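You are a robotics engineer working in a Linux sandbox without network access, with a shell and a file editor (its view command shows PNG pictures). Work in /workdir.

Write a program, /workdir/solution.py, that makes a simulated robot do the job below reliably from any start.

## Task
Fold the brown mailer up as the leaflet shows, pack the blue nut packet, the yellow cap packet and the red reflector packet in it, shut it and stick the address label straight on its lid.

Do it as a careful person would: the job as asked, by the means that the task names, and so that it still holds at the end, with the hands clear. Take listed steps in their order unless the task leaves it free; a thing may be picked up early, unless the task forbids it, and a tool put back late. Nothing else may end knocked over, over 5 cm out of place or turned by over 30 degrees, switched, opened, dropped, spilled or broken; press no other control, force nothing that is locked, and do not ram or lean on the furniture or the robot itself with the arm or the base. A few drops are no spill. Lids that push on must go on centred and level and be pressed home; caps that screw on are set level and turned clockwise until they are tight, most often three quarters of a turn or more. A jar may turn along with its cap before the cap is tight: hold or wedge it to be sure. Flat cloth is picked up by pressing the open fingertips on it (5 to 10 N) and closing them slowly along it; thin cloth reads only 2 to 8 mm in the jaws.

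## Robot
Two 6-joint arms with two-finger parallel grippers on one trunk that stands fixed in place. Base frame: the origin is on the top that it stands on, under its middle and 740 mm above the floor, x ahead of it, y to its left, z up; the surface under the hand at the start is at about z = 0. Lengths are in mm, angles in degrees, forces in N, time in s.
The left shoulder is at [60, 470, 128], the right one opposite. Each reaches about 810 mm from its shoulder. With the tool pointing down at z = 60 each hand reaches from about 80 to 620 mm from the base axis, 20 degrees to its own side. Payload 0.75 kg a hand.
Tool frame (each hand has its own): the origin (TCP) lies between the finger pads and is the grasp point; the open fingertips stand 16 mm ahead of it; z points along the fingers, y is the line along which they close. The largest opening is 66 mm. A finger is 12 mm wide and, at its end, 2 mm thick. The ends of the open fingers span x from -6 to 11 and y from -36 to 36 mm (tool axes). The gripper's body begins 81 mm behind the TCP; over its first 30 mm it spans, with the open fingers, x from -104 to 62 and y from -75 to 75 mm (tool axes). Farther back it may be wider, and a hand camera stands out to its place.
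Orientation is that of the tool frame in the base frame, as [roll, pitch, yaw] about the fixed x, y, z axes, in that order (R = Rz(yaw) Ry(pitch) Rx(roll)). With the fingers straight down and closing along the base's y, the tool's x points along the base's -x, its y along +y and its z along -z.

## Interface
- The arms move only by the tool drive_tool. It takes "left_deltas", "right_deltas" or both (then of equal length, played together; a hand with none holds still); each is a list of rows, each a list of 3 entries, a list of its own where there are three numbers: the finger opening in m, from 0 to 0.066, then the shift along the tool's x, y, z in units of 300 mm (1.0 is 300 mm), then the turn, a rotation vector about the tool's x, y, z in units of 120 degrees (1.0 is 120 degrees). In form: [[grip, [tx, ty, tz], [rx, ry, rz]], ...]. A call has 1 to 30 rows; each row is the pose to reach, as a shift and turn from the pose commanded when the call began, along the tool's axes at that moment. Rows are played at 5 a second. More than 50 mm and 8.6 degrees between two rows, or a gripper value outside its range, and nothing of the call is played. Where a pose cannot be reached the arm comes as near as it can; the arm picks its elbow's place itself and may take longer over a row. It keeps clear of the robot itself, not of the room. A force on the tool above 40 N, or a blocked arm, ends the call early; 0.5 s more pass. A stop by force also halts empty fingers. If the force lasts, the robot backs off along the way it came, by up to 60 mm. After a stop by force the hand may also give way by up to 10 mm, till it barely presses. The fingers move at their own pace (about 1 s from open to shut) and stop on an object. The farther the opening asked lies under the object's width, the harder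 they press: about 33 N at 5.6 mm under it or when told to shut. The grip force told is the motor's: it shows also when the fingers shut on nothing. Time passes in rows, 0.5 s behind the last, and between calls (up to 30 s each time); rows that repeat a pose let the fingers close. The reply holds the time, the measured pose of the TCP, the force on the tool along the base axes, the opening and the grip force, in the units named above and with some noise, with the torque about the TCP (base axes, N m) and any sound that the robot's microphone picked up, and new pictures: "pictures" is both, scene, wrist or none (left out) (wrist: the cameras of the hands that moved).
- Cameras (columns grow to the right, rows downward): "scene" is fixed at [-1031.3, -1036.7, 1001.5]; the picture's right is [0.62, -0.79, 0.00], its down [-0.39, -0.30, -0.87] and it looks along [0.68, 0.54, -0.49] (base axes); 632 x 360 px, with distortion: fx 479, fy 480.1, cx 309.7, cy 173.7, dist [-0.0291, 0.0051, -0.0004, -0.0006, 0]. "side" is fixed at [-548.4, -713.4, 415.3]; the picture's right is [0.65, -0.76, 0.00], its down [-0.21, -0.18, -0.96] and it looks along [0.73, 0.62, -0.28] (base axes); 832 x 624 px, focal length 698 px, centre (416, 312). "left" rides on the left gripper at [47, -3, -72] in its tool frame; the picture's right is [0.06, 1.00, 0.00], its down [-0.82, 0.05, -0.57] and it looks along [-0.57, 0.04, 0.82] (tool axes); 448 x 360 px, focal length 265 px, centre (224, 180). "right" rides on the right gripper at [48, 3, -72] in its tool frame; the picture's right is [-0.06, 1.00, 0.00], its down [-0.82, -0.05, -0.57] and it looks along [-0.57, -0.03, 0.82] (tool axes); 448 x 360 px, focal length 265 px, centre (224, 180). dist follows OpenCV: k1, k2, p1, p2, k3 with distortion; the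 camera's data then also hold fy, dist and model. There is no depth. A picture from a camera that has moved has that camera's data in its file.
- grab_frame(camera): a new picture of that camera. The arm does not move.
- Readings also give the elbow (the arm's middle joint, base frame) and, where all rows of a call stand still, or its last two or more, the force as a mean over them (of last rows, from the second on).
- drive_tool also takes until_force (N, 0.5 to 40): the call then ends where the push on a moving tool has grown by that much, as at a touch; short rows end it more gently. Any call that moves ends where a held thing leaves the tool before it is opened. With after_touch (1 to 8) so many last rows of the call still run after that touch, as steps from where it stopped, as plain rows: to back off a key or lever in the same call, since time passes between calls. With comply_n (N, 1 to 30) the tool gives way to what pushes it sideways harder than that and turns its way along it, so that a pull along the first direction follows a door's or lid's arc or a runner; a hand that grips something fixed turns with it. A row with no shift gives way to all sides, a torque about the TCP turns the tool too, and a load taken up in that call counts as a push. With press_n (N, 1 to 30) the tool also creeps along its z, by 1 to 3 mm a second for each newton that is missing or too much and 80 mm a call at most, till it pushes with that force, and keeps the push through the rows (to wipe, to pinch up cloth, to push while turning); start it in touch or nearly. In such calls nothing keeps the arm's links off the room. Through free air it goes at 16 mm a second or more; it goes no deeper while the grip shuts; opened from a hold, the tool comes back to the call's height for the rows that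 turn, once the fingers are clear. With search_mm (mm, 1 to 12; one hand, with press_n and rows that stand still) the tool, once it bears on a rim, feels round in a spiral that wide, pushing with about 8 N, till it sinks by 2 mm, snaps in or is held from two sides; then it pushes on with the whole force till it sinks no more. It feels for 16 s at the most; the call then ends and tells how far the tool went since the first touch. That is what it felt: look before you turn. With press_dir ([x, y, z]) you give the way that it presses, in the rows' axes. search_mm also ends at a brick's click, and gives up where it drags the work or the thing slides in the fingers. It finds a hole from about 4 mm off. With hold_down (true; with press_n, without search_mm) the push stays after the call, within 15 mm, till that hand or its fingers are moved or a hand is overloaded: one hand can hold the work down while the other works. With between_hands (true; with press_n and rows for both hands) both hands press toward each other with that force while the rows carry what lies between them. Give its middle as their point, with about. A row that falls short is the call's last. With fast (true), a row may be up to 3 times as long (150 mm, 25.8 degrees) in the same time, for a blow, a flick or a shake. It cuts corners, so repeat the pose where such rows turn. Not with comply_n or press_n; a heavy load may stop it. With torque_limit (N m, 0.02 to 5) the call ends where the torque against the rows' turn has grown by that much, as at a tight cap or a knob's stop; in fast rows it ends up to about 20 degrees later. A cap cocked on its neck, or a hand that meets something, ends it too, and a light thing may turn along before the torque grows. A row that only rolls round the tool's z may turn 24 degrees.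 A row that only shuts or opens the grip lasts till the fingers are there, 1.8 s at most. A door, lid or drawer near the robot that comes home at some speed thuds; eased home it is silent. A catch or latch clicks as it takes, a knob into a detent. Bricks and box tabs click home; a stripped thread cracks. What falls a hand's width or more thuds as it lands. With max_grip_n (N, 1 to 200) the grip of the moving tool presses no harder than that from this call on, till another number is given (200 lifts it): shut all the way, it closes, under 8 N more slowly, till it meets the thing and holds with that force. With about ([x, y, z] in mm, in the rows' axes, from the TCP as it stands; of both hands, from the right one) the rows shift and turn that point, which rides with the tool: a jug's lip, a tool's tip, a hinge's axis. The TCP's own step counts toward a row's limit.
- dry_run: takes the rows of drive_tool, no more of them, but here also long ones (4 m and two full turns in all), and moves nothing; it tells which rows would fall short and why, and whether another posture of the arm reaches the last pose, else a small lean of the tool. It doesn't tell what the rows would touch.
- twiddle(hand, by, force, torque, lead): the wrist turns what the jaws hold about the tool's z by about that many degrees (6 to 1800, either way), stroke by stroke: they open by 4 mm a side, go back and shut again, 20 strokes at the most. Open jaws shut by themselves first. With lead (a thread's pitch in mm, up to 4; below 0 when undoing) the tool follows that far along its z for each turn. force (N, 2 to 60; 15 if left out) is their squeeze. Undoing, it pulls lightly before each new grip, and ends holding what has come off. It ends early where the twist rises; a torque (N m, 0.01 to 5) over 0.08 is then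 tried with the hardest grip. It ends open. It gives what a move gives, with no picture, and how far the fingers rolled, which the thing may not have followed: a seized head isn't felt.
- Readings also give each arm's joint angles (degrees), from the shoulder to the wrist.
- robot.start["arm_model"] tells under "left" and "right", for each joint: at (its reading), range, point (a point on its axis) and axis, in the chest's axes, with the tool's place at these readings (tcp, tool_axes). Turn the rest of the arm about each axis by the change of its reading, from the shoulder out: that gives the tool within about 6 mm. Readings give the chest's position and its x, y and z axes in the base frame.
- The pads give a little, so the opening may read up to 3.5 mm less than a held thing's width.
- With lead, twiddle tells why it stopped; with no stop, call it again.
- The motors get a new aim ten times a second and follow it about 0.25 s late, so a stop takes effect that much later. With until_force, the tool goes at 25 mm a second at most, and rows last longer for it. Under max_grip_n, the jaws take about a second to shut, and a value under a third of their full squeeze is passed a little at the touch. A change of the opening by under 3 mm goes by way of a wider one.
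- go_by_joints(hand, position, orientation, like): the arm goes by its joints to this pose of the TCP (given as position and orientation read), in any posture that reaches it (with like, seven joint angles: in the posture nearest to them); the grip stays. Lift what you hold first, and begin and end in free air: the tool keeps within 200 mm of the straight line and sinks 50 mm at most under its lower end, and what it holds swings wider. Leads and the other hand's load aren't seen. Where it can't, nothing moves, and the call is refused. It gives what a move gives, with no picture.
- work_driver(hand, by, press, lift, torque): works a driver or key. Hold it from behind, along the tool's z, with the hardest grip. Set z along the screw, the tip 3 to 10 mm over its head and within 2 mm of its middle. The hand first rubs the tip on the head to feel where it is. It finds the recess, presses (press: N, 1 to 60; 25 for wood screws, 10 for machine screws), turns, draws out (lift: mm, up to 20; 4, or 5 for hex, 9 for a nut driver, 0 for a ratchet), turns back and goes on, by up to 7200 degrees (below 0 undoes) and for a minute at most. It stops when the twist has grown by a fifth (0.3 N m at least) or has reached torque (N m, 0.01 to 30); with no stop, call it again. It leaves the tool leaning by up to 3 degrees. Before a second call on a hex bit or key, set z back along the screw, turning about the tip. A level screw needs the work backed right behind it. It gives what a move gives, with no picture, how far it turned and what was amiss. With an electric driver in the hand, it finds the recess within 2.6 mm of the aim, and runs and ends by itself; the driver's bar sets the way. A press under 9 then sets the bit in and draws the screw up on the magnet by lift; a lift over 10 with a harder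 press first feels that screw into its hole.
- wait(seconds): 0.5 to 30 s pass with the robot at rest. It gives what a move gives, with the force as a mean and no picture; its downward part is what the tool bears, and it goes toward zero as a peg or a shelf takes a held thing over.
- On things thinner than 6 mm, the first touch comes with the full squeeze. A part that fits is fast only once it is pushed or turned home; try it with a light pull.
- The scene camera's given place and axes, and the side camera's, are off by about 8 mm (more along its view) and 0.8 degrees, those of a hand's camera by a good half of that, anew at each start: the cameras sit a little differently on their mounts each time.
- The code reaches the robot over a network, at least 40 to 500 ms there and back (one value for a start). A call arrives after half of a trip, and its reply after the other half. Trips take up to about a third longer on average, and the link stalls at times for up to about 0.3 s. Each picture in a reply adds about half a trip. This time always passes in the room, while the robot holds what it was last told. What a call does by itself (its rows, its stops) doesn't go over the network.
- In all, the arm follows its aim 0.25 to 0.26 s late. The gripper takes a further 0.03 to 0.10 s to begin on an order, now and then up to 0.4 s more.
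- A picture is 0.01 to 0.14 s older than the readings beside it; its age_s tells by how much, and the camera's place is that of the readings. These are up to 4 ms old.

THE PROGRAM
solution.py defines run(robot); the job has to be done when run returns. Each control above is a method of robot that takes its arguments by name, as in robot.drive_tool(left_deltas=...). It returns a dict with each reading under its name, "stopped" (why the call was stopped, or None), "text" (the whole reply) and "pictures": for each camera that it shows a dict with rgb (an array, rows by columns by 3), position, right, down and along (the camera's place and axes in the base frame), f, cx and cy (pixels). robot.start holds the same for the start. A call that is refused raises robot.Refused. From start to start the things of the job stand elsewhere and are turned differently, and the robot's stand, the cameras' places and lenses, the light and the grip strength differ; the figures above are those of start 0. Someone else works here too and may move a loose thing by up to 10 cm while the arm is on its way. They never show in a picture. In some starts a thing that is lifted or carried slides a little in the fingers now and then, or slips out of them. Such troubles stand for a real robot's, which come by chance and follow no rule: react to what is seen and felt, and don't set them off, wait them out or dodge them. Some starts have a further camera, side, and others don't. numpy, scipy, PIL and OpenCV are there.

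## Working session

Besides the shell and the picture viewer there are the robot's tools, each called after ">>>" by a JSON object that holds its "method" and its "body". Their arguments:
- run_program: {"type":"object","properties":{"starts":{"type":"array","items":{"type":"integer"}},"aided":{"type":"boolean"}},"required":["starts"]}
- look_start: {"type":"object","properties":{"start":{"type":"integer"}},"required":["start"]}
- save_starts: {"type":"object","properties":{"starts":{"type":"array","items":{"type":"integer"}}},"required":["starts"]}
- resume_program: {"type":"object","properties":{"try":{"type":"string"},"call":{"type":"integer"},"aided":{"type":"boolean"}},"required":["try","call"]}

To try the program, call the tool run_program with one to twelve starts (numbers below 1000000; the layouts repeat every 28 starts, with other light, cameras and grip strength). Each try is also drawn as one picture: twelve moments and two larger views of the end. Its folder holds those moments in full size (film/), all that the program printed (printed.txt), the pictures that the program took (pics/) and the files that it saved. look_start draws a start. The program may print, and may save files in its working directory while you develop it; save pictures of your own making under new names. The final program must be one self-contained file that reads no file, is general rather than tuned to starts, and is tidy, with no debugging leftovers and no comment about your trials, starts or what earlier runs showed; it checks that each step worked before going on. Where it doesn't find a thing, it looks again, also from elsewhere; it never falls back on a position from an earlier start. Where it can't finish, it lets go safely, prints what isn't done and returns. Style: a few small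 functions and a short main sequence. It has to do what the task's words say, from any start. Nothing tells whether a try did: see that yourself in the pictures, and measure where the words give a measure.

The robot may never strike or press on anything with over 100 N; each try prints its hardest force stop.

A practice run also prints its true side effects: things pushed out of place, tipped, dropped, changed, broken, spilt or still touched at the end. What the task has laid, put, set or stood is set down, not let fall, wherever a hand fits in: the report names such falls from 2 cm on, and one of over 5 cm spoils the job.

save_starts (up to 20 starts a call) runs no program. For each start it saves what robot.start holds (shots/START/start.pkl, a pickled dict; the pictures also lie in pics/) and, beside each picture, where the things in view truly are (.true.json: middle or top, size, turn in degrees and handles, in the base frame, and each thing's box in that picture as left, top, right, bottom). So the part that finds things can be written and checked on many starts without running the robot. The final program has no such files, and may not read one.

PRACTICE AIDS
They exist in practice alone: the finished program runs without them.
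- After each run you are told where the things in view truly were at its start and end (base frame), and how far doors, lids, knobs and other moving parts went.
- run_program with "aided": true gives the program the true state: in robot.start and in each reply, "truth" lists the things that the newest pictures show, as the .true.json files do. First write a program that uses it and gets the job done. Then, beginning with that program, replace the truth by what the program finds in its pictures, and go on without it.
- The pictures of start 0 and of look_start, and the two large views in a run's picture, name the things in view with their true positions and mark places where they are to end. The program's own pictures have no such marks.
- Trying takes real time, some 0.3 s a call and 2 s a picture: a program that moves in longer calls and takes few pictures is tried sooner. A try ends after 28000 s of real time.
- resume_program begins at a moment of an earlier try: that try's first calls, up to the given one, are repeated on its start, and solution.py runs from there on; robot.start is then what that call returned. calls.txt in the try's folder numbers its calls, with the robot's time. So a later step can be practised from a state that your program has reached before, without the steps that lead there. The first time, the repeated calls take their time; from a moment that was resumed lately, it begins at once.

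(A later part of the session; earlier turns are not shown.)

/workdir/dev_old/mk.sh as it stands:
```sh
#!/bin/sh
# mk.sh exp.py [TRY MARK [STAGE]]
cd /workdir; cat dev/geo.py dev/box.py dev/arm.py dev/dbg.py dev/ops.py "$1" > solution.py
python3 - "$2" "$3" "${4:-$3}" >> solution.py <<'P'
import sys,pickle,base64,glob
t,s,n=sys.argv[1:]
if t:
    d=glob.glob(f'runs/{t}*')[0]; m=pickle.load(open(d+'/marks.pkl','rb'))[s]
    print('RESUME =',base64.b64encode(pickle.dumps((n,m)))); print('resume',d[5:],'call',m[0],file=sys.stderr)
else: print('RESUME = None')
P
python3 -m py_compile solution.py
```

```bash
cd /workdir; wc -l dev/*.py; cat dev/mk.sh
```

```text
  179 dev/arm.py
   67 dev/box.py
   81 dev/chk.py
   90 dev/dbg.py
   61 dev/dry.py
  385 dev/fold.py
  117 dev/geo.py
  168 dev/hands.py
   46 dev/main.py
   15 dev/mont.py
   37 dev/off.py
  269 dev/see.py
   18 dev/t.py
 1533 total
#!/bin/sh
# [UNTIL=step] mk.sh [TRY MARK [STEP]]
cd /workdir; cat dev/geo.py dev/box.py dev/see.py dev/arm.py dev/hands.py dev/fold.py $(ls dev/goods.py 2>/dev/null) dev/main.py dev/dbg.py > solution.py
python3 - "$1" "$2" "${3:-$2}" "$UNTIL" >> solution.py <<'P'
import sys,pickle,base64,glob
t,s,n,u=sys.argv[1:]
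print('UNTIL =',repr(u))
if t:
    d=glob.glob(f'runs/{t}*')[0]; m=pickle.load(open(d+'/marks.pkl','rb'))[s]
    print('RESUME =',base64.b64encode(pickle.dumps((n,m)))); print('resume',d[5:],'call',m[0],file=sys.stderr)
else: print('RESUME = None')
P
python3 -m py_compile solution.py
```

```bash
cd /workdir; cat dev/geo.py dev/box.py dev/see.py
```

```text
import re
from typing import NamedTuple

import cv2
import numpy as np
from scipy.optimize import least_squares
from scipy.spatial.transform import Rotation

# ---------------------------------------------------------------- geometry (mm, degrees)

AXES = {'x': (1., 0., 0.), 'y': (0., 1., 0.), 'z': (0., 0., 1.)}


def unit(v):
    v = np.asarray(v, float)
    return v / np.linalg.norm(v)


def turn(axis, degrees, about=(0, 0, 0)):
    """The 4x4 transform that turns about an axis through a point."""
    T = np.eye(4)
    T[:3, :3] = cv2.Rodrigues(unit(AXES[axis] if isinstance(axis, str) else axis) * np.radians(degrees))[0]
    T[:3, 3] = about - T[:3, :3] @ about
    return T


def shift(x, y, z):
    T = np.eye(4)
    T[:3, 3] = x, y, z
    return T


def twist(v):
    """The transform of three shifts and a rotation vector."""
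    T = shift(*v[:3])
    T[:3, :3] = cv2.Rodrigues(np.radians(v[3:6]))[0]
    return T


def untwist(T):
    return np.r_[T[:3, 3], np.degrees(Rotation.from_matrix(T[:3, :3]).as_rotvec())]


def inv(T):
    return np.linalg.inv(T)


def apply(T, points):
    return np.asarray(points, float) @ T[:3, :3].T + T[:3, 3]


def planar(x, y, yaw):
    return shift(x, y, 0) @ turn('z', yaw)


def blend(A, B, share):
    T = A @ twist(np.r_[0, 0, 0, untwist(inv(A) @ B)[3:] * share])
    T[:3, 3] = A[:3, 3] + (B[:3, 3] - A[:3, 3]) * share
    return T


# ---------------------------------------------------------------- the arms

SHOULDER = {'left': (60, 470, 127.9), 'right': (60, -470, 127.9)}
UPPER_ARM, ELBOW_OFFSET, FOREARM, HAND = 300., 59.55, 300., 199.75
JOINT_LOW = np.array([-175, -104, 2, -175, -105, -175])
JOINT_HIGH = np.array([175, 70, 178, 175, 126, 175])


def links(side, q):
    """The frames of the six joints and, last, of the tool."""
    steps = (shift(*SHOULDER[side]) @ turn('z', q[0]), turn('y', q[1]),
             shift(ELBOW_OFFSET, 0, UPPER_ARM) @ turn('y', q[2]), turn('z', q[3]),
             shift(0, 0, FOREARM) @ turn('y', q[4]), turn('z', q[5]), shift(0, 0, HAND))
    frames = [steps[0]]
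    for step in steps[1:]:
        frames.append(frames[-1] @ step)
    return frames


def forward(side, q):
    return links(side, q)[-1]


def joints_for(side, T, near=None):
    """The joint angles that put the tool at T, or None where it is out of reach."""
    w = T[:3, 3] - HAND * T[:3, 2] - SHOULDER[side]
    upper, dist = np.hypot(UPPER_ARM, ELBOW_OFFSET), np.linalg.norm(w)
    cos = (dist ** 2 - upper ** 2 - FOREARM ** 2) / (2 * upper * FOREARM)
    if abs(cos) >= 1:
        return None
    bend, slant = np.arccos(cos), np.arctan2(ELBOW_OFFSET, UPPER_ARM)
    lean = np.arctan2(np.hypot(w[0], w[1]), w[2]) - np.arctan2(FOREARM * np.sin(bend), upper + FOREARM * cos)
    q = np.degrees([np.arctan2(w[1], w[0]), lean - slant, bend + slant])
    M = (turn('z', q[0]) @ turn('y', q[1] + q[2]))[:3, :3].T @ T[:3, :3]
    a, b, c = np.degrees([np.arctan2(M[1, 2], M[0, 2]), np.arccos(np.clip(M[2, 2], -1, 1)),
                          np.arctan2(M[2, 1], -M[2, 0])])
    options = [np.r_[q, a, b, c], np.r_[q, a % 360 - 180, -b, c % 360 - 180]]
    q = options[0] if near is None else min(options, key=lambda o: np.abs(o - near).sum())
    return q if np.all(q > JOINT_LOW) and np.all(q < JOINT_HIGH) else None


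def read_joints(reply, side):
    q = np.delete(reply[side + '_joint angles'], 2)
    return q * (-1, 1, 1, -1, 1, -1) if side == 'left' else q


def read_pose(reply, side):
    T = shift(*reply[side + '_position'])
    T[:3, :3] = Rotation.from_euler('xyz', reply[side + '_orientation'], degrees=True).as_matrix()
    return T


def camera_pose(picture):
    T = shift(*picture['position'])
    T[:3, :3] = Rotation.from_matrix(np.array([picture['right'], picture['down'], picture['along']]).T).as_matrix()
    return T

# ---------------------------------------------------------------- the mailer
# Its frame lies on the table under the middle of the base; x runs to the lid, y to the left.

CARD = 3.


def mirrored(half):
    return half + [(x, -y) for x, y in reversed(half)]


def build_panels():
    """name: (parent, a point of its crease, the crease's axis, outline on the flat blank)."""
    ear = [(58.5, 94.7), (58.5, 143), (62, 147), (97, 147), (110.5, 123), (112.5, 94.7)]
    notch = [(-115.5, 10), (-111, 9), (-107, 5.5), (-105.5, 0.1)]
    panels = {
        'base': (None, None, None, mirrored([(-56.5, 98), (56.5, 98)])),
        'front': ('base', (-56.5, 0), (0, 1, 0), mirrored(notch[::-1] + [(-115.5, 94.7), (-56.5, 94.7)])),
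        'back': ('base', (56.5, 0), (0, -1, 0), mirrored([(56.5, 94.7), (115.5, 94.7)])),
        'lid': ('back', (115.5, 0), (0, -1, 0), mirrored([(115.5, 87), (225, 87)])),
        'tuck': ('lid', (225, 0), (0, -1, 0), mirrored([(225, 83), (257, 83), (267, 80.3), (274.3, 73), (277, 63)]))}
    for s, sign in (('left', 1), ('right', -1)):
        for name, parent, crease, outline in (
                ('front_ear', 'front', 94.7, [(-x, y) for x, y in ear[::-1]]),
                ('back_ear', 'back', 94.7, ear),
                ('wing', 'lid', 87, [(116.5, 87), (120, 103), (130, 116), (145, 128), (165, 137), (200, 137), (218, 87)]),
                ('outer', 'base', 98, [(-56.5, 98), (-56.5, 157), (56.5, 157), (56.5, 98)]),
                ('top', s + '_outer', 157, [(-53, 157), (-53, 163.7), (53, 163.7), (53, 157)]),
                ('inner', s + '_top', 163.7, [(-53, 163.7), (-49.5, 221), (49.5, 221), (53, 163.7)])):
            panels[s + '_' + name] = (parent, (0, sign * crease), (sign, 0, 0), [(x, sign * y) for x, y in outline[::sign]])
    return panels


PANELS = build_panels()


def panel_frames(angles):
    """For each panel, the transform from the flat blank to its folded place."""
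    frames = {'base': np.eye(4)}
    for name, (parent, point, axis, _) in PANELS.items():
        if parent:
            frames[name] = frames[parent] @ turn(axis, angles.get(name, 0), np.r_[point, CARD / 2])
    return frames



class Box:
    """Where the mailer is thought to lie (x, y, turn), its creases' angles, and how unsure those are."""

    def __init__(self):
        self.place, self.angles = np.zeros(3), {name: 0. for name in PANELS if name != 'base'}
        self.unsure, self.locked = {}, set()

    @property
    def pose(self):
        return planar(*self.place)

    def frame(self, panel, **angles):
        return self.pose @ panel_frames({**self.angles, **angles})[panel]

    def way(self, x, y, z):
        """A direction given in the mailer's axes."""
        return apply(turn('z', self.place[2]), (x, y, z))

    def expect(self, unsure, **angles):
        self.angles.update(angles)
        self.unsure.update(dict.fromkeys(angles, unsure))


# ---------------------------------------------------------------- seeing

FINGER = np.array([(-2, -.5, 17), (9, -.5, 17), (9, 3.5, 17), (-25, 4, -39), (28, 4, -39), (26, 14, -39), (8, 31, -39), (-25, 6, -60), (10, 31, -60)])


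def white_of(picture):
    """A camera's colour cast, from what is bright and nearly grey in its picture."""
    colour = picture['rgb'].reshape(-1, 3) + 4.
    light = colour.mean(1)
    tint = colour / light[:, None]
    grey = (light > .5 * np.percentile(light, 95)) & (colour.max(1) < 250) & (np.ptp(tint, axis=1) < .25)
    return np.median(tint[grey], 0) if grey.sum() > 500 else np.ones(3)


class View:
    """A picture, and the joints of the arm that carries its camera."""

    def __init__(self, picture, arm=None):
        rgb, self.f, self.centre = picture['rgb'], picture['f'], np.array([picture['cx'], picture['cy']]) - .5
        if picture.get('dist') is not None:
            lens, plain = (np.array([[self.f, 0, self.centre[0]], [0, fy, self.centre[1]], [0, 0, 1]])
                           for fy in (picture.get('fy', self.f), self.f))
            rgb = cv2.undistort(np.ascontiguousarray(rgb), lens, np.array(picture['dist'], float), None, plain)
        self.arm, self.given, self.size = arm, camera_pose(picture), np.array(rgb.shape[1::-1])
        self.q, self.gap = (arm.q, arm.gap) if arm else (None, None)
        white = (arm.white if arm else white_of(picture)).astype(np.float32)
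        self.colour = (cv2.GaussianBlur(rgb.astype(np.float32), (0, 0), .7) + 4) / white
        self.warm = np.log(self.colour[..., 0] / self.colour[..., 2])
        self.light = self.colour.mean(2) / np.percentile(self.colour.mean(2), 95)
        brown = (self.warm > np.maximum(.48 - .6 * self.light, .22)) & (self.light > .12)
        self.card = np.where(brown, 1, np.where(self.light > .42, -1, 0)).astype(np.float32)
        self.open = self.unhidden() if arm else np.ones_like(self.card)
        self.card *= self.open

    def unhidden(self):
        """The mask of what the hand's own fingers leave to be seen."""
        mask = np.ones(self.card.shape, np.float32)
        finger = FINGER + (0, self.gap / 2, 0)
        for points in (finger, finger * (1, -1, 1)):
            cv2.fillConvexPoly(mask, cv2.convexHull(self.project(apply(inv(self.arm.camera), points)).astype(np.int32)), 0)
        return mask

    @property
    def pose(self):
        return self.arm.true(self.q) @ self.arm.camera if self.arm else self.given

    def project(self, points):
        """Pixels of points given in the camera's frame."""
        return points[..., :2] / np.maximum(points[..., 2:], 1.) * self.f + self.centre

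    def pixels(self, points):
        return self.project(apply(inv(self.pose), points))

    def on_level(self, pixels, z):
        """The points at height z that these pixels show."""
        T, xy = self.pose, (np.asarray(pixels, float) - self.centre) / self.f
        rays = np.c_[xy, np.ones(len(xy))] @ T[:3, :3].T
        return T[:3, 3] + rays * (z - T[2, 3]) / np.minimum(rays[:, 2:], -1e-3)


def sample(image, pixels, outside=np.nan):
    p = pixels.reshape(-1, pixels.shape[-2], 2).astype(np.float32)
    return cv2.remap(image, p[..., 0], p[..., 1], cv2.INTER_LINEAR, borderMode=cv2.BORDER_CONSTANT,
                     borderValue=outside).reshape(pixels.shape[:-1])


def across(directions):
    return directions[:, ::-1] * (-1, 1) / np.maximum(np.linalg.norm(directions, axis=1, keepdims=True), 1e-9)


def find_falls(image, light, pixels, normals, reach, least):
    """How far along each normal the image falls by least or more, toward something that is not dark; else NaN."""
    if not len(pixels):
        return np.zeros(0)
    along = np.arange(-reach - 3, reach + 3.1, .5)
    line = pixels[:, None] + normals[:, None] * along[:, None]
    values = sample(image, line)
    real = (values[:, :-12] - values[:, 12:] > least) & (sample(light, line)[:, 12:] > .33)
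    steep = np.nan_to_num(np.where(real, values[:, 4:-8] - values[:, 8:-4], 0))
    best = (steep * (1 - .5 * (along[6:-6] / reach) ** 2)).argmax(1).clip(1, steep.shape[1] - 2)
    a, b, c = (steep[np.arange(len(best)), best + k] for k in (-1, 0, 1))
    found = along[6:-6][best] + (.25 * (a - c) / np.minimum(a - 2 * b + c, -1e-6)).clip(-.5, .5)
    return np.where(b > least / 3, found, np.nan)


def fit(knobs, observe, reaches):
    """Turns the knobs (holder, key, spread) till the model's edges lie on those in the pictures.

    observe(reach) looks for edges within that many pixels and gives a function for their distances from the model.
    Returns how unsure each knob remains."""
    def distances(values):
        for (holder, key, _), value in zip(knobs, values):
            holder[key] = value
        return misfit()
    prior, spread = np.array([(holder[key], sigma) for holder, key, sigma in knobs]).T
    x = prior.copy()
    for reach in reaches:
        misfit = observe(reach)
        r, step = distances(x), np.zeros(len(x))
        J = np.array([distances(x + nudge) - r for nudge in np.eye(len(x)) * .01]).T / .01
        for scale in np.array([1, .5, .3, .2, .2]) * reach:
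            weighted = J.T / (1 + ((r + J @ step) / scale) ** 2) / (2 + reach / 2) ** 2
            H = weighted @ J + np.diag(spread ** -2.)
            step = -np.linalg.solve(H, weighted @ r + (x - prior) / spread ** 2)
        x += step
        distances(x)
    return np.sqrt(np.diag(np.linalg.inv(H)))


def rim_points():
    """Points along both faces' edges of every panel: the panel's number, the point, and the edge's direction."""
    rows = []
    for number, (*_, outline) in enumerate(PANELS.values()):
        for a, b in zip(np.array(outline, float), np.roll(outline, -1, 0)):
            shares = np.linspace(0, 1, int(np.linalg.norm(b - a) / 4) + 2)[:-1]
            rows += [(number, *(a + (b - a) * t), z, *unit(b - a), 0, t > 0) for t in shares for z in (0, CARD)]
    rows = np.array(rows)
    return rows[:, 0].astype(int), rows[:, 1:4], rows[:, 4:7], rows[:, 7] > 0


RIM_PANEL, RIM, RIM_ALONG, RIM_STRAIGHT = rim_points()


def folded(box, points=RIM):
    frames = box.pose @ np.array(list(panel_frames(box.angles).values()))
    return np.einsum('nij,nj->ni', frames[RIM_PANEL, :3, :3], points) + frames[RIM_PANEL, :3, 3]


def silhouette(view, rim, scale):
    """The mask that the mailer covers in a view, from its rim points."""
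    seen = apply(inv(view.pose), rim)
    pixels = (((view.project(seen) + .5) * scale - .5) * 8).clip(-1e5, 1e5).astype(np.int32)
    mask = np.zeros((view.size[::-1] * scale).astype(int), np.uint8)
    for number in range(len(PANELS)):
        points = pixels[(RIM_PANEL == number) & (seen[:, 2] > 20)]
        if len(points) > 2:
            cv2.fillConvexPoly(mask, cv2.convexHull(points), 1, shift=3)
    return mask


def outline(view, box):
    """The rim points that lie on the mailer's silhouette in a view, their pixels and their outward normals."""
    rim = folded(box)
    mask, pixels = silhouette(view, rim, 3), view.pixels(rim)
    normals = across(view.pixels(folded(box, RIM + RIM_ALONG)) - pixels)
    covered = sample(mask, (pixels[:, None] + normals[:, None] * np.array([-4, -.8, .8, 4])[:, None]) * 3 + 1, 1)
    outward = covered[:, 1].astype(int) - covered[:, 2]
    inside = ((pixels > 5) & (pixels < view.size - 6)).all(1) & (apply(inv(view.pose), rim)[:, 2] > 20)
    inside &= sample(view.open, pixels, 0) > .5
    index = np.flatnonzero(RIM_STRAIGHT & inside & (outward != 0) & (np.where(outward > 0, covered[:, 3], covered[:, 0]) == 0))
    return index, pixels[index], normals[index] * outward[index, None]


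def card_edges(box, views, reach):
    matches = []
    for view in views:
        index, pixels, normals = outline(view, box)
        found = find_falls(view.warm, view.light, pixels, normals, reach, .22)
        ok = ~np.isnan(found)
        matches.append((view, index[ok], normals[ok], ((pixels * normals).sum(1) + found)[ok]))

    def misfit():
        rim = folded(box)
        return np.concatenate([(view.pixels(rim[index]) * normals).sum(1) - at for view, index, normals, at in matches])
    return misfit


def finger_rim(gap):
    """Points on the fingers' edges that the hand's camera sees against the room, and their directions (tool frame)."""
    edges = (((5.8, 0, 16.4), (-4.8, 0, 0)), ((9.1, 2.3, 13.4), (9.3, 2.9, -32)), ((-2.9, .3, 12.3), (-16.6, 4.6, -46)))
    rows = np.array([(np.add(start, (0, gap / 2, 0)) + t * np.array(way), way) for start, way in edges for t in np.linspace(0, 1, 12)])
    rows = np.concatenate([rows, rows * (1, -1, 1)])
    return rows[:, 0], rows[:, 1]


def finger_edges(views, reach):
    matches = []
    for view in views:
        points, ways = finger_rim(view.gap)
        middles = np.sign(points[:, 1:2]) * (0, view.gap / 2 + 4, 0)
        pixels, ahead, middles = (view.project(apply(inv(view.arm.camera), p)) for p in (points, points + ways * .01, middles))
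        normals = across(ahead - pixels)
        normals *= np.sign(((pixels - middles) * normals).sum(1, keepdims=True))
        found = find_falls(-view.light, view.light, pixels, normals, reach, .15)
        ok = ~np.isnan(found)
        matches.append((view, points[ok], normals[ok], ((pixels * normals).sum(1) + found)[ok]))
    return lambda: np.concatenate([(view.project(apply(inv(view.arm.camera), points)) * normals).sum(1) - at
                                   for view, points, normals, at in matches])


def knobs_of(values, spreads):
    return [(values, i, spread) for i, spread in enumerate(spreads)]


def calibrate(arms, box, views):
    """Finds the arms' stands, their joints' offsets and their cameras' seats from pictures of the fingers and of the flat blank."""
    def observe(reach):
        card, fingers = card_edges(box, views, reach), finger_edges(views, 3)
        return lambda: np.r_[card(), fingers() * (2 + reach / 2) / 3]
    seats = [knob for arm in arms for knob in knobs_of(arm.seat, (4, 4, 7, .5, .5, .5))]
    joints = [knob for arm in arms
              for knob in knobs_of(arm.offsets, (.7, .6, .5, 2.5, 2, 2.5)) + knobs_of(arm.stand, (4.5, 2, 1.5, .4, .45))]
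    fit(seats, lambda reach: finger_edges(views, reach), (30, 15, 6, 3))
    for arm in arms:
        arm.seat[3:] = 0
    fit(seats + joints + knobs_of(box.place, (20, 20, 2)), observe, (40, 30, 20, 12, 6, 3, 3))


def likely_places(box, views, reach, turn_reach):
    """The places nearby at which the box covers the most card and the least background, the best first."""
    rim = apply(inv(box.pose), folded(box))
    middles = np.array([rim[RIM_PANEL == number].mean(0) for number in range(len(PANELS))])
    body = (.75 * rim + .25 * middles[RIM_PANEL])[::13]
    shifts = np.mgrid[-reach:reach:35j, -reach:reach:35j].reshape(2, -1).T + box.place[:2]
    turns = box.place[2] + np.linspace(-turn_reach, turn_reach, 45)
    scores = np.zeros((len(turns), len(shifts)))
    for view in views:
        card = cv2.GaussianBlur(np.minimum(view.card, .4), (0, 0), 2)
        for row, yaw in zip(scores, turns):
            row += sample(card, view.pixels(apply(turn('z', yaw), body) + np.c_[shifts, 0 * shifts[:, 0]][:, None]), 0).mean(1)
    best = scores.max(1)
    peaks = [i for i in np.argsort(-best) if best[i] == best[max(i - 2, 0):i + 3].max()]
    return [np.r_[shifts[scores[i].argmax()], turns[i]] for i in peaks[:6]]


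def search(box, views, reach, turn_reach):
    """Puts the box at the place nearby that the pictures bear out best."""
    tried = []
    for box.place[:] in likely_places(box, views, reach, turn_reach):
        fit(knobs_of(box.place, (15, 15, 8)), lambda r: card_edges(box, views, r), (16, 10, 6, 3))
        hits, share = support(box, views)
        tried.append((hits * share, share, *box.place))
    _, share, *box.place[:] = max(tried)
    return share


def support(box, views):
    """Of the silhouette's points that nothing dark hides: how many the pictures bear out, and what share that is."""
    hits = shown = 0
    for view in views:
        _, pixels, normals = outline(view, box)
        if len(pixels):
            hit = ~np.isnan(find_falls(view.warm, view.light, pixels, normals, 2, .22))
            clear = sample(np.abs(view.card), pixels[:, None] + normals[:, None] * np.array([[-3], [3]]), 0).min(1) > .9
            hits, shown = hits + hit.sum(), shown + (hit | clear).sum()
    return hits, hits / max(shown, 1)


def track(box, views):
    """Fits the mailer's place and its bent creases to the pictures. Tells whether they bear it out."""
    bent = [(box.angles, name, spread) for name, spread in box.unsure.items()]
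    unsure = fit(knobs_of(box.place, (8, 8, 3)) + bent, lambda reach: card_edges(box, views, reach), (20, 12, 7, 4, 3))
    hits, share = support(box, views)
    if hits < 40 or share < .8:
        return False
    box.unsure.update(zip(box.unsure, np.maximum(unsure[3:], 3)))
    return True


def scan(box, views, name):
    """Gives a crease that angle at which the mailer covers the most card and the least background."""
    expected, scores = box.angles[name], {}
    for box.angles[name] in [expected, *range(0, 111, 6)]:
        rim = folded(box)
        cover = sum((silhouette(view, rim, 1) * view.card).sum() for view in views)
        scores[box.angles[name]] = cover - 8 * abs(box.angles[name] - expected)
    box.angles[name] = float(max(scores, key=scores.get))
```

```bash
cd /workdir; cat dev/arm.py dev/hands.py
```

```text
# ---------------------------------------------------------------- moving the arms

SIDES = ('left', 'right')
DOWN = np.diag([-1., 1., -1., 1.])
TIP = np.array([3.4, 0, 16.3])          # the middle of the shut fingertips, in the tool frame
OPEN = 66.
JOINT_AXES = (2, 1, 1, 2, 1, 2)
STIFFNESS = np.array([200., 340, 320, 60, 120, 40])     # N m a radian


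class Trouble(Exception):
    """A step has not worked."""


class Stopped(Trouble):
    """The robot has ended a move early."""


def droop_and_drag(side, q):
    """How far each joint sags under the arm's weight, and how far friction lets it trail its command."""
    frames = links(side, q)
    out = frames[0][:3, 0]
    weights = ((7.8, frames[1], (20, 0, 200)), (3.1, frames[2], (0, 0, 100)), (4., frames[3], (0, 0, 250)),
               (10., frames[5], (-18, 0, 93)))
    shoulder, elbow = (sum(w * (apply(F, c) - frames[j][:3, 3]) @ out for w, F, c in weights[j - 1:]) / 1000
                       for j in (1, 2))
    return np.array([0, .09 * shoulder, .11 * elbow, 0, 0, 0]), np.array([.18, .1 + .063 * abs(shoulder), .47, .2, .26, .2])


class Aim(NamedTuple):
    """What a hand is to do: its true pose, its opening and the force (N, base axes) that its fingertips exert."""
    pose: np.ndarray
    grip: float
    push: np.ndarray


class Arm:
    """One arm. Its poses are where the tool truly is: the readings, corrected by its stand and its joints' offsets."""

    def __init__(self, side, reply):
        self.side, self.bearing = side, 0.
        self.stand, self.offsets, self.seat = np.zeros((3, 6))
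        self.mount = inv(read_pose(reply, side)) @ camera_pose(reply['pictures'][side])
        self.white = white_of(reply['pictures'][side])
        self.read(reply)
        self.command, self.way = read_pose(reply, side), np.zeros(6)
        self.aim = Aim(self.pose, min(self.gap, OPEN), np.zeros(3))

    def read(self, reply):
        q = read_joints(reply, self.side)
        fine = joints_for(self.side, read_pose(reply, self.side), q)
        self.q = fine if fine is not None and np.abs(fine - q).max() < .5 else q
        self.gap, self.force = reply[self.side + '_finger_gap'], np.array(reply[self.side + '_contact_force'])

    @property
    def footing(self):
        """The transform from where the arm should stand to where it does."""
        return shift(*SHOULDER[self.side]) @ twist(self.stand) @ inv(shift(*SHOULDER[self.side]))

    def true(self, q):
        return self.footing @ forward(self.side, q + self.offsets)

    @property
    def pose(self):
        return self.true(self.q)

    @property
    def camera(self):
        """The hand's camera in the tool frame."""
        return self.mount @ twist(self.seat)

    @property
    def goal(self):
        return self.aim.pose

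    def joints(self, aim, near):
        """The joint readings that reach a pose, with what the joints yield under the push added."""
        q = joints_for(self.side, inv(self.footing) @ aim.pose, near)
        if q is None:
            raise Trouble(f'the {self.side} hand cannot reach {aim.pose[:3, 3].round()}')
        tip = apply(aim.pose, TIP + (0, self.bearing, 0))
        torques = [np.cross(tip - F[:3, 3], aim.push) @ F[:3, k] for F, k in zip(links(self.side, q), JOINT_AXES)]
        return q - self.offsets + np.degrees(np.array(torques) / 1000 / STIFFNESS)

    def commands(self, aims):
        """For each aim, the command that brings the soft arm there, and the way its joints last moved."""
        q, way, out = self.joints(self.aim, self.q), self.way, []
        for aim in aims:
            last, q = q, self.joints(aim, q)
            way = np.clip(way + (q - last) / .2, -1, 1)
            droop, drag = droop_and_drag(self.side, q)
            out.append((forward(self.side, q - droop + drag * way), way))
        return out

    def learn(self, share):
        """In free air: take what is left between aim and reading into the idea of the command."""
        droop, drag = droop_and_drag(self.side, self.q)
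        self.command = blend(self.command, forward(self.side, self.q - droop + drag * self.way), share)

    def halt(self, reply, aims):
        """After a stop, the command is the measured pose."""
        row = re.search(r'row (\d+)', reply['stopped'])
        grip = aims[min(int(row.group(1)), len(aims)) - 1 if row else -1].grip
        self.command, self.way, self.aim = read_pose(reply, self.side), np.zeros(6), Aim(self.pose, grip, np.zeros(3))

    def track(self, path, grip=None, push=None, mm=30, degrees=6):
        """Rows along a path of poses; a pose may come as (pose, push) or (pose, push, grip)."""
        start, rows = self.aim._replace(grip=self.aim.grip if grip is None else grip), []
        for point in path:
            T, force, gap = (*point, None)[:3] if isinstance(point, tuple) else (point, push, None)
            end = Aim(T, start.grip if gap is None else gap, start.push if force is None else np.array(force, float))
            way = untwist(inv(start.pose) @ T)
            n = int(np.ceil(max(1, np.linalg.norm(way[:3]) / mm, np.linalg.norm(way[3:]) / degrees,
                                np.linalg.norm(end.push - start.push) / 4)))
            rows += [Aim(blend(start.pose, T, i / n), end.grip, start.push + (end.push - start.push) * i / n)
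                     for i in range(1, n + 1)]
            start = end
        return rows


class Rig:
    """Both arms, and the calls that move them."""

    def __init__(self, robot):
        self.robot, self.clicks = robot, 0
        self.arms = self.left, self.right = [Arm(side, robot.start) for side in SIDES]

    def other(self, arm):
        return self.arms[arm is self.left]

    def take(self, reply):
        self.clicks += str(reply.get('heard')).count('click')
        for arm in self.arms:
            arm.read(reply)
        return reply

    def views(self, *arms):
        """New pictures from these arms' cameras."""
        pictures = self.play({arm: [arm.aim] for arm in arms}, 'wrist')['pictures']
        return [View(pictures[arm.side], arm) for arm in arms]

    def scene(self):
        return View(self.robot.grab_frame(camera='scene')['pictures']['scene'])

    def play(self, tracks, pictures='none', **options):
        """Plays {arm: aims}, a row for each aim."""
        count = max(map(len, tracks.values()))
        for first in range(0, count, 30):
            rows, plans = {}, {}
            for arm, track in tracks.items():
                aims = (track + track[-1:] * count)[first:min(first + 30, count)]
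                plans[arm] = aims, arm.commands(aims)
                moves = [untwist(inv(arm.command) @ C) for C, _ in plans[arm][1]]
                rows[arm.side + '_deltas'] = [[aim.grip / 1000, (m[:3] / 300).tolist(), (m[3:] / 120).tolist()]
                                              for aim, m in zip(aims, moves)]
            reply = self.take(self.robot.drive_tool(pictures=pictures, **rows, **options))
            for arm, (aims, commands) in plans.items():
                if reply['stopped']:
                    arm.halt(reply, aims)
                else:
                    arm.aim, (arm.command, arm.way) = aims[-1], commands[-1]
            if reply['stopped']:
                raise Stopped(reply['stopped'])
        return reply

    def move(self, paths, grip=None, push=None, mm=30, degrees=6, free=False, **options):
        """Moves {arm: path}; the hands start together. With free, they end in free air."""
        self.play({arm: arm.track(path, grip, push, mm, degrees) for arm, path in paths.items()}, **options)
        for arm in paths if free else ():
            if np.linalg.norm(arm.pose[:3, 3] - arm.goal[:3, 3]) > 18:
                raise Trouble(f'the {arm.side} hand falls short of {arm.goal[:3, 3].round()}')
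            arm.learn(.5)

    def go(self, arm, *path, **options):
        self.move({arm: path or [arm.goal]}, **options)

    def grip(self, arm, gap, rows=5, **options):
        self.go(arm, *[arm.goal] * rows, grip=gap, **options)


# ---------------------------------------------------------------- ways to use a hand

UP = np.array([0, 0, 1.])
CLEAR = 260.            # above the open lid
SIGN = {'left': 1, 'right': -1}


def hand(point, heading, tilt, finger=0., roll=0):
    """Tool pose: the tip of a finger (y offset) at point; the fingers lean toward heading and close along it."""
    return shift(*point) @ turn('z', heading - 90) @ turn('x', tilt) @ turn('z', roll) @ DOWN @ shift(*-(TIP + (0, finger, 0)))


def aimed(tip, axis, bracket, finger=0.):
    """Tool pose: a fingertip at tip, the wrist in the direction axis from it, the camera on the side opposite bracket."""
    z = -unit(axis)
    y = unit(np.cross(bracket, z))
    T = shift(*tip)
    T[:3, :3] = np.c_[np.cross(y, z), y, z]
    return T @ shift(*-(TIP + (0, finger, 0)))


def looking(arm, eye, target, heading):
    """Tool pose: the camera at eye, with target above the fingers in its picture; they lie toward heading."""
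    z = unit(np.subtract(target, eye))
    x = unit(np.cross(turn('z', heading)[:3, 0], z))
    T = shift(*eye)
    T[:3, :3] = np.c_[x, np.cross(z, x), z]
    return T @ turn('x', -10) @ inv(arm.camera)


def back(T, mm):
    return T @ shift(0, 0, -mm)


def above(T, z):
    return shift(0, 0, z - T[2, 3]) @ T


def apart(A, B):
    return np.linalg.norm(A[:3, 3] - B[:3, 3])


def steps(a, b, step):
    return np.linspace(a, b, int(np.ceil(abs(b - a) / step)) + 1)


def swing(arm, A, B):
    """The poses from A to B with all joints turning evenly."""
    a, b = joints_for(arm.side, A, arm.q), joints_for(arm.side, B)
    if a is None or b is None:
        raise Trouble(f'the {arm.side} hand cannot reach {B[:3, 3].round()}')
    return [forward(arm.side, q) for q in np.linspace(a, b, int(np.abs(b - a).max() / 12) + 2)[1:]]


def aloft(arm, T, z):
    """T raised to the height z, and drawn toward the shoulder as far as the arm's reach demands."""
    T = above(T, max(T[2, 3], z))
    x, y, rise = apply(T, (0, 0, -HAND)) - SHOULDER[arm.side]
    keep = min(1., np.sqrt(max(590 ** 2 - rise ** 2, 0)) / np.hypot(x, y))
    return shift(x * (keep - 1), y * (keep - 1), 0) @ T


def travel(rig, arm, *path, over=120., grip=None):
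    """Up to the height over, across, and down to the path's first pose."""
    A, B = (aloft(arm, T, over) for T in (arm.goal, path[0]))
    rig.go(arm, A, A, *swing(arm, A, B), B, *path, path[-1], free=True, grip=grip, mm=48, degrees=15, fast=True)


def bear(rig, arm, newtons, tries=3):
    """Trims the downward push till the hand feels that force."""
    for _ in range(tries):
        if abs(newtons - arm.force[2]) < 3:
            return
        rig.go(arm, push=np.r_[arm.aim.push[:2], max(arm.aim.push[2] - (newtons - arm.force[2]) * .8, -newtons - 15)])


def press(rig, arm, T, newtons, over=120.):
    """Sets the shut fingertips down at T."""
    travel(rig, arm, shift(0, 0, 25) @ T, over=over, grip=0)
    rig.go(arm, shift(0, 0, 7) @ T, mm=10, free=True)
    rig.go(arm, T, (T, -.7 * newtons * UP), mm=4)
    bear(rig, arm, newtons)


def let_up(rig, *arms, mm=40):
    rig.move({arm: [(arm.goal, 0 * UP), shift(0, 0, 5) @ arm.goal, shift(0, 0, mm) @ arm.goal] for arm in arms})


def release(rig, arm, mm=50, gap=30):
    rig.go(arm, (arm.goal, 0 * UP), *[(arm.goal, None, gap)] * 3, back(arm.goal, mm), max_grip_n=200)


# ---------------------------------------------------------------- keeping an eye on the mailer

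def look(rig, box, *arms):
    """Updates the mailer's place and angles from these arms' cameras. Tells whether the pictures bear it out."""
    views = rig.views(*arms or rig.arms)
    before = box.place.copy(), dict(box.angles)
    if track(box, views):
        return True
    for lost in (False, True):
        box.place[:], box.angles = before[0], dict(before[1])
        if lost:
            search(box, views, 140, 44)
        for name in box.unsure:
            scan(box, views, name)
        if track(box, views):
            return True
    box.place[:], box.angles = before
    return False


def watch(rig, box, arm, place=None, shifted=(0, 0, 0)):
    """Takes a free hand out of the way, to where its camera sees the mailer (at a place where it is going to be)."""
    s, target = SIGN[arm.side], apply(planar(*(box.place if place is None else place)), (25, 0, 55))
    eye = np.array([200 if s < 0 else 235, np.clip(target[1] + 245 * s, -230, 400), 335]) + shifted
    T = looking(arm, eye, target, np.degrees(np.arctan2(*(target - eye)[1::-1])))
    if apart(T, arm.goal) > 25 or arm.aim.grip < OPEN:
        travel(rig, arm, T, over=CLEAR if box.angles['back'] > 20 else 150)
        rig.grip(arm, OPEN, 4 if arm.gap < OPEN - 5 else 1)


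def inspect(rig, box, *arms):
    """Looks at the mailer with these free hands, from elsewhere too if need be."""
    for shifted in ((0, 0, 0), (60, 0, 15), (-35, 0, 30)):
        for arm in arms or rig.arms:
            watch(rig, box, arm, shifted=shifted)
        if look(rig, box, *arms):
            return
    raise Trouble('the mailer is not where or as it should be')


def approach(rig, box, arm, pose, **options):
    """Goes to a pose in the mailer's frame, and again while the mailer turns out to lie elsewhere."""
    for _ in range(4):
        travel(rig, arm, box.pose @ pose, **options)
        if not look(rig, box):
            inspect(rig, box)
        if apart(box.pose @ pose, arm.goal) < 10:
            return
    raise Trouble('the mailer does not stay in place')


def pinch(rig, box, arm, pose, gap, run=45, over=CLEAR, check=True, side=None):
    """Pinches card at a pose in the mailer's frame, coming along the fingers or from the side. Gives the pose back."""
    outside = back(pose, run) if side is None else shift(0, 0, 15) @ shift(*side) @ pose
    if check:
        approach(rig, box, arm, outside, grip=gap, over=over)
    else:
        travel(rig, arm, box.pose @ outside, grip=gap, over=over)
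    rig.go(arm, box.pose @ (back(pose, run - 8) if side is None else shift(*side) @ pose), box.pose @ pose, mm=12)
    rig.grip(arm, 0, 6 if gap > 50 else 5)
    if arm.gap < .7:
        raise Trouble('the fingers shut on nothing')
    return pose


def slide(rig, box, arm, held, place):
    """Slides the mailer by the wall that the hand holds, and holds it down. Gives the hand's pose in its frame."""
    other = rig.other(arm)
    watch(rig, box, other, place)
    rig.go(arm, (arm.goal, 0 * UP), planar(*place) @ held, mm=10, degrees=2)
    rig.go(arm, push=-10 * UP)
    box.place[:] = place
    inspect(rig, box, other)
    return inv(box.pose) @ arm.goal
```

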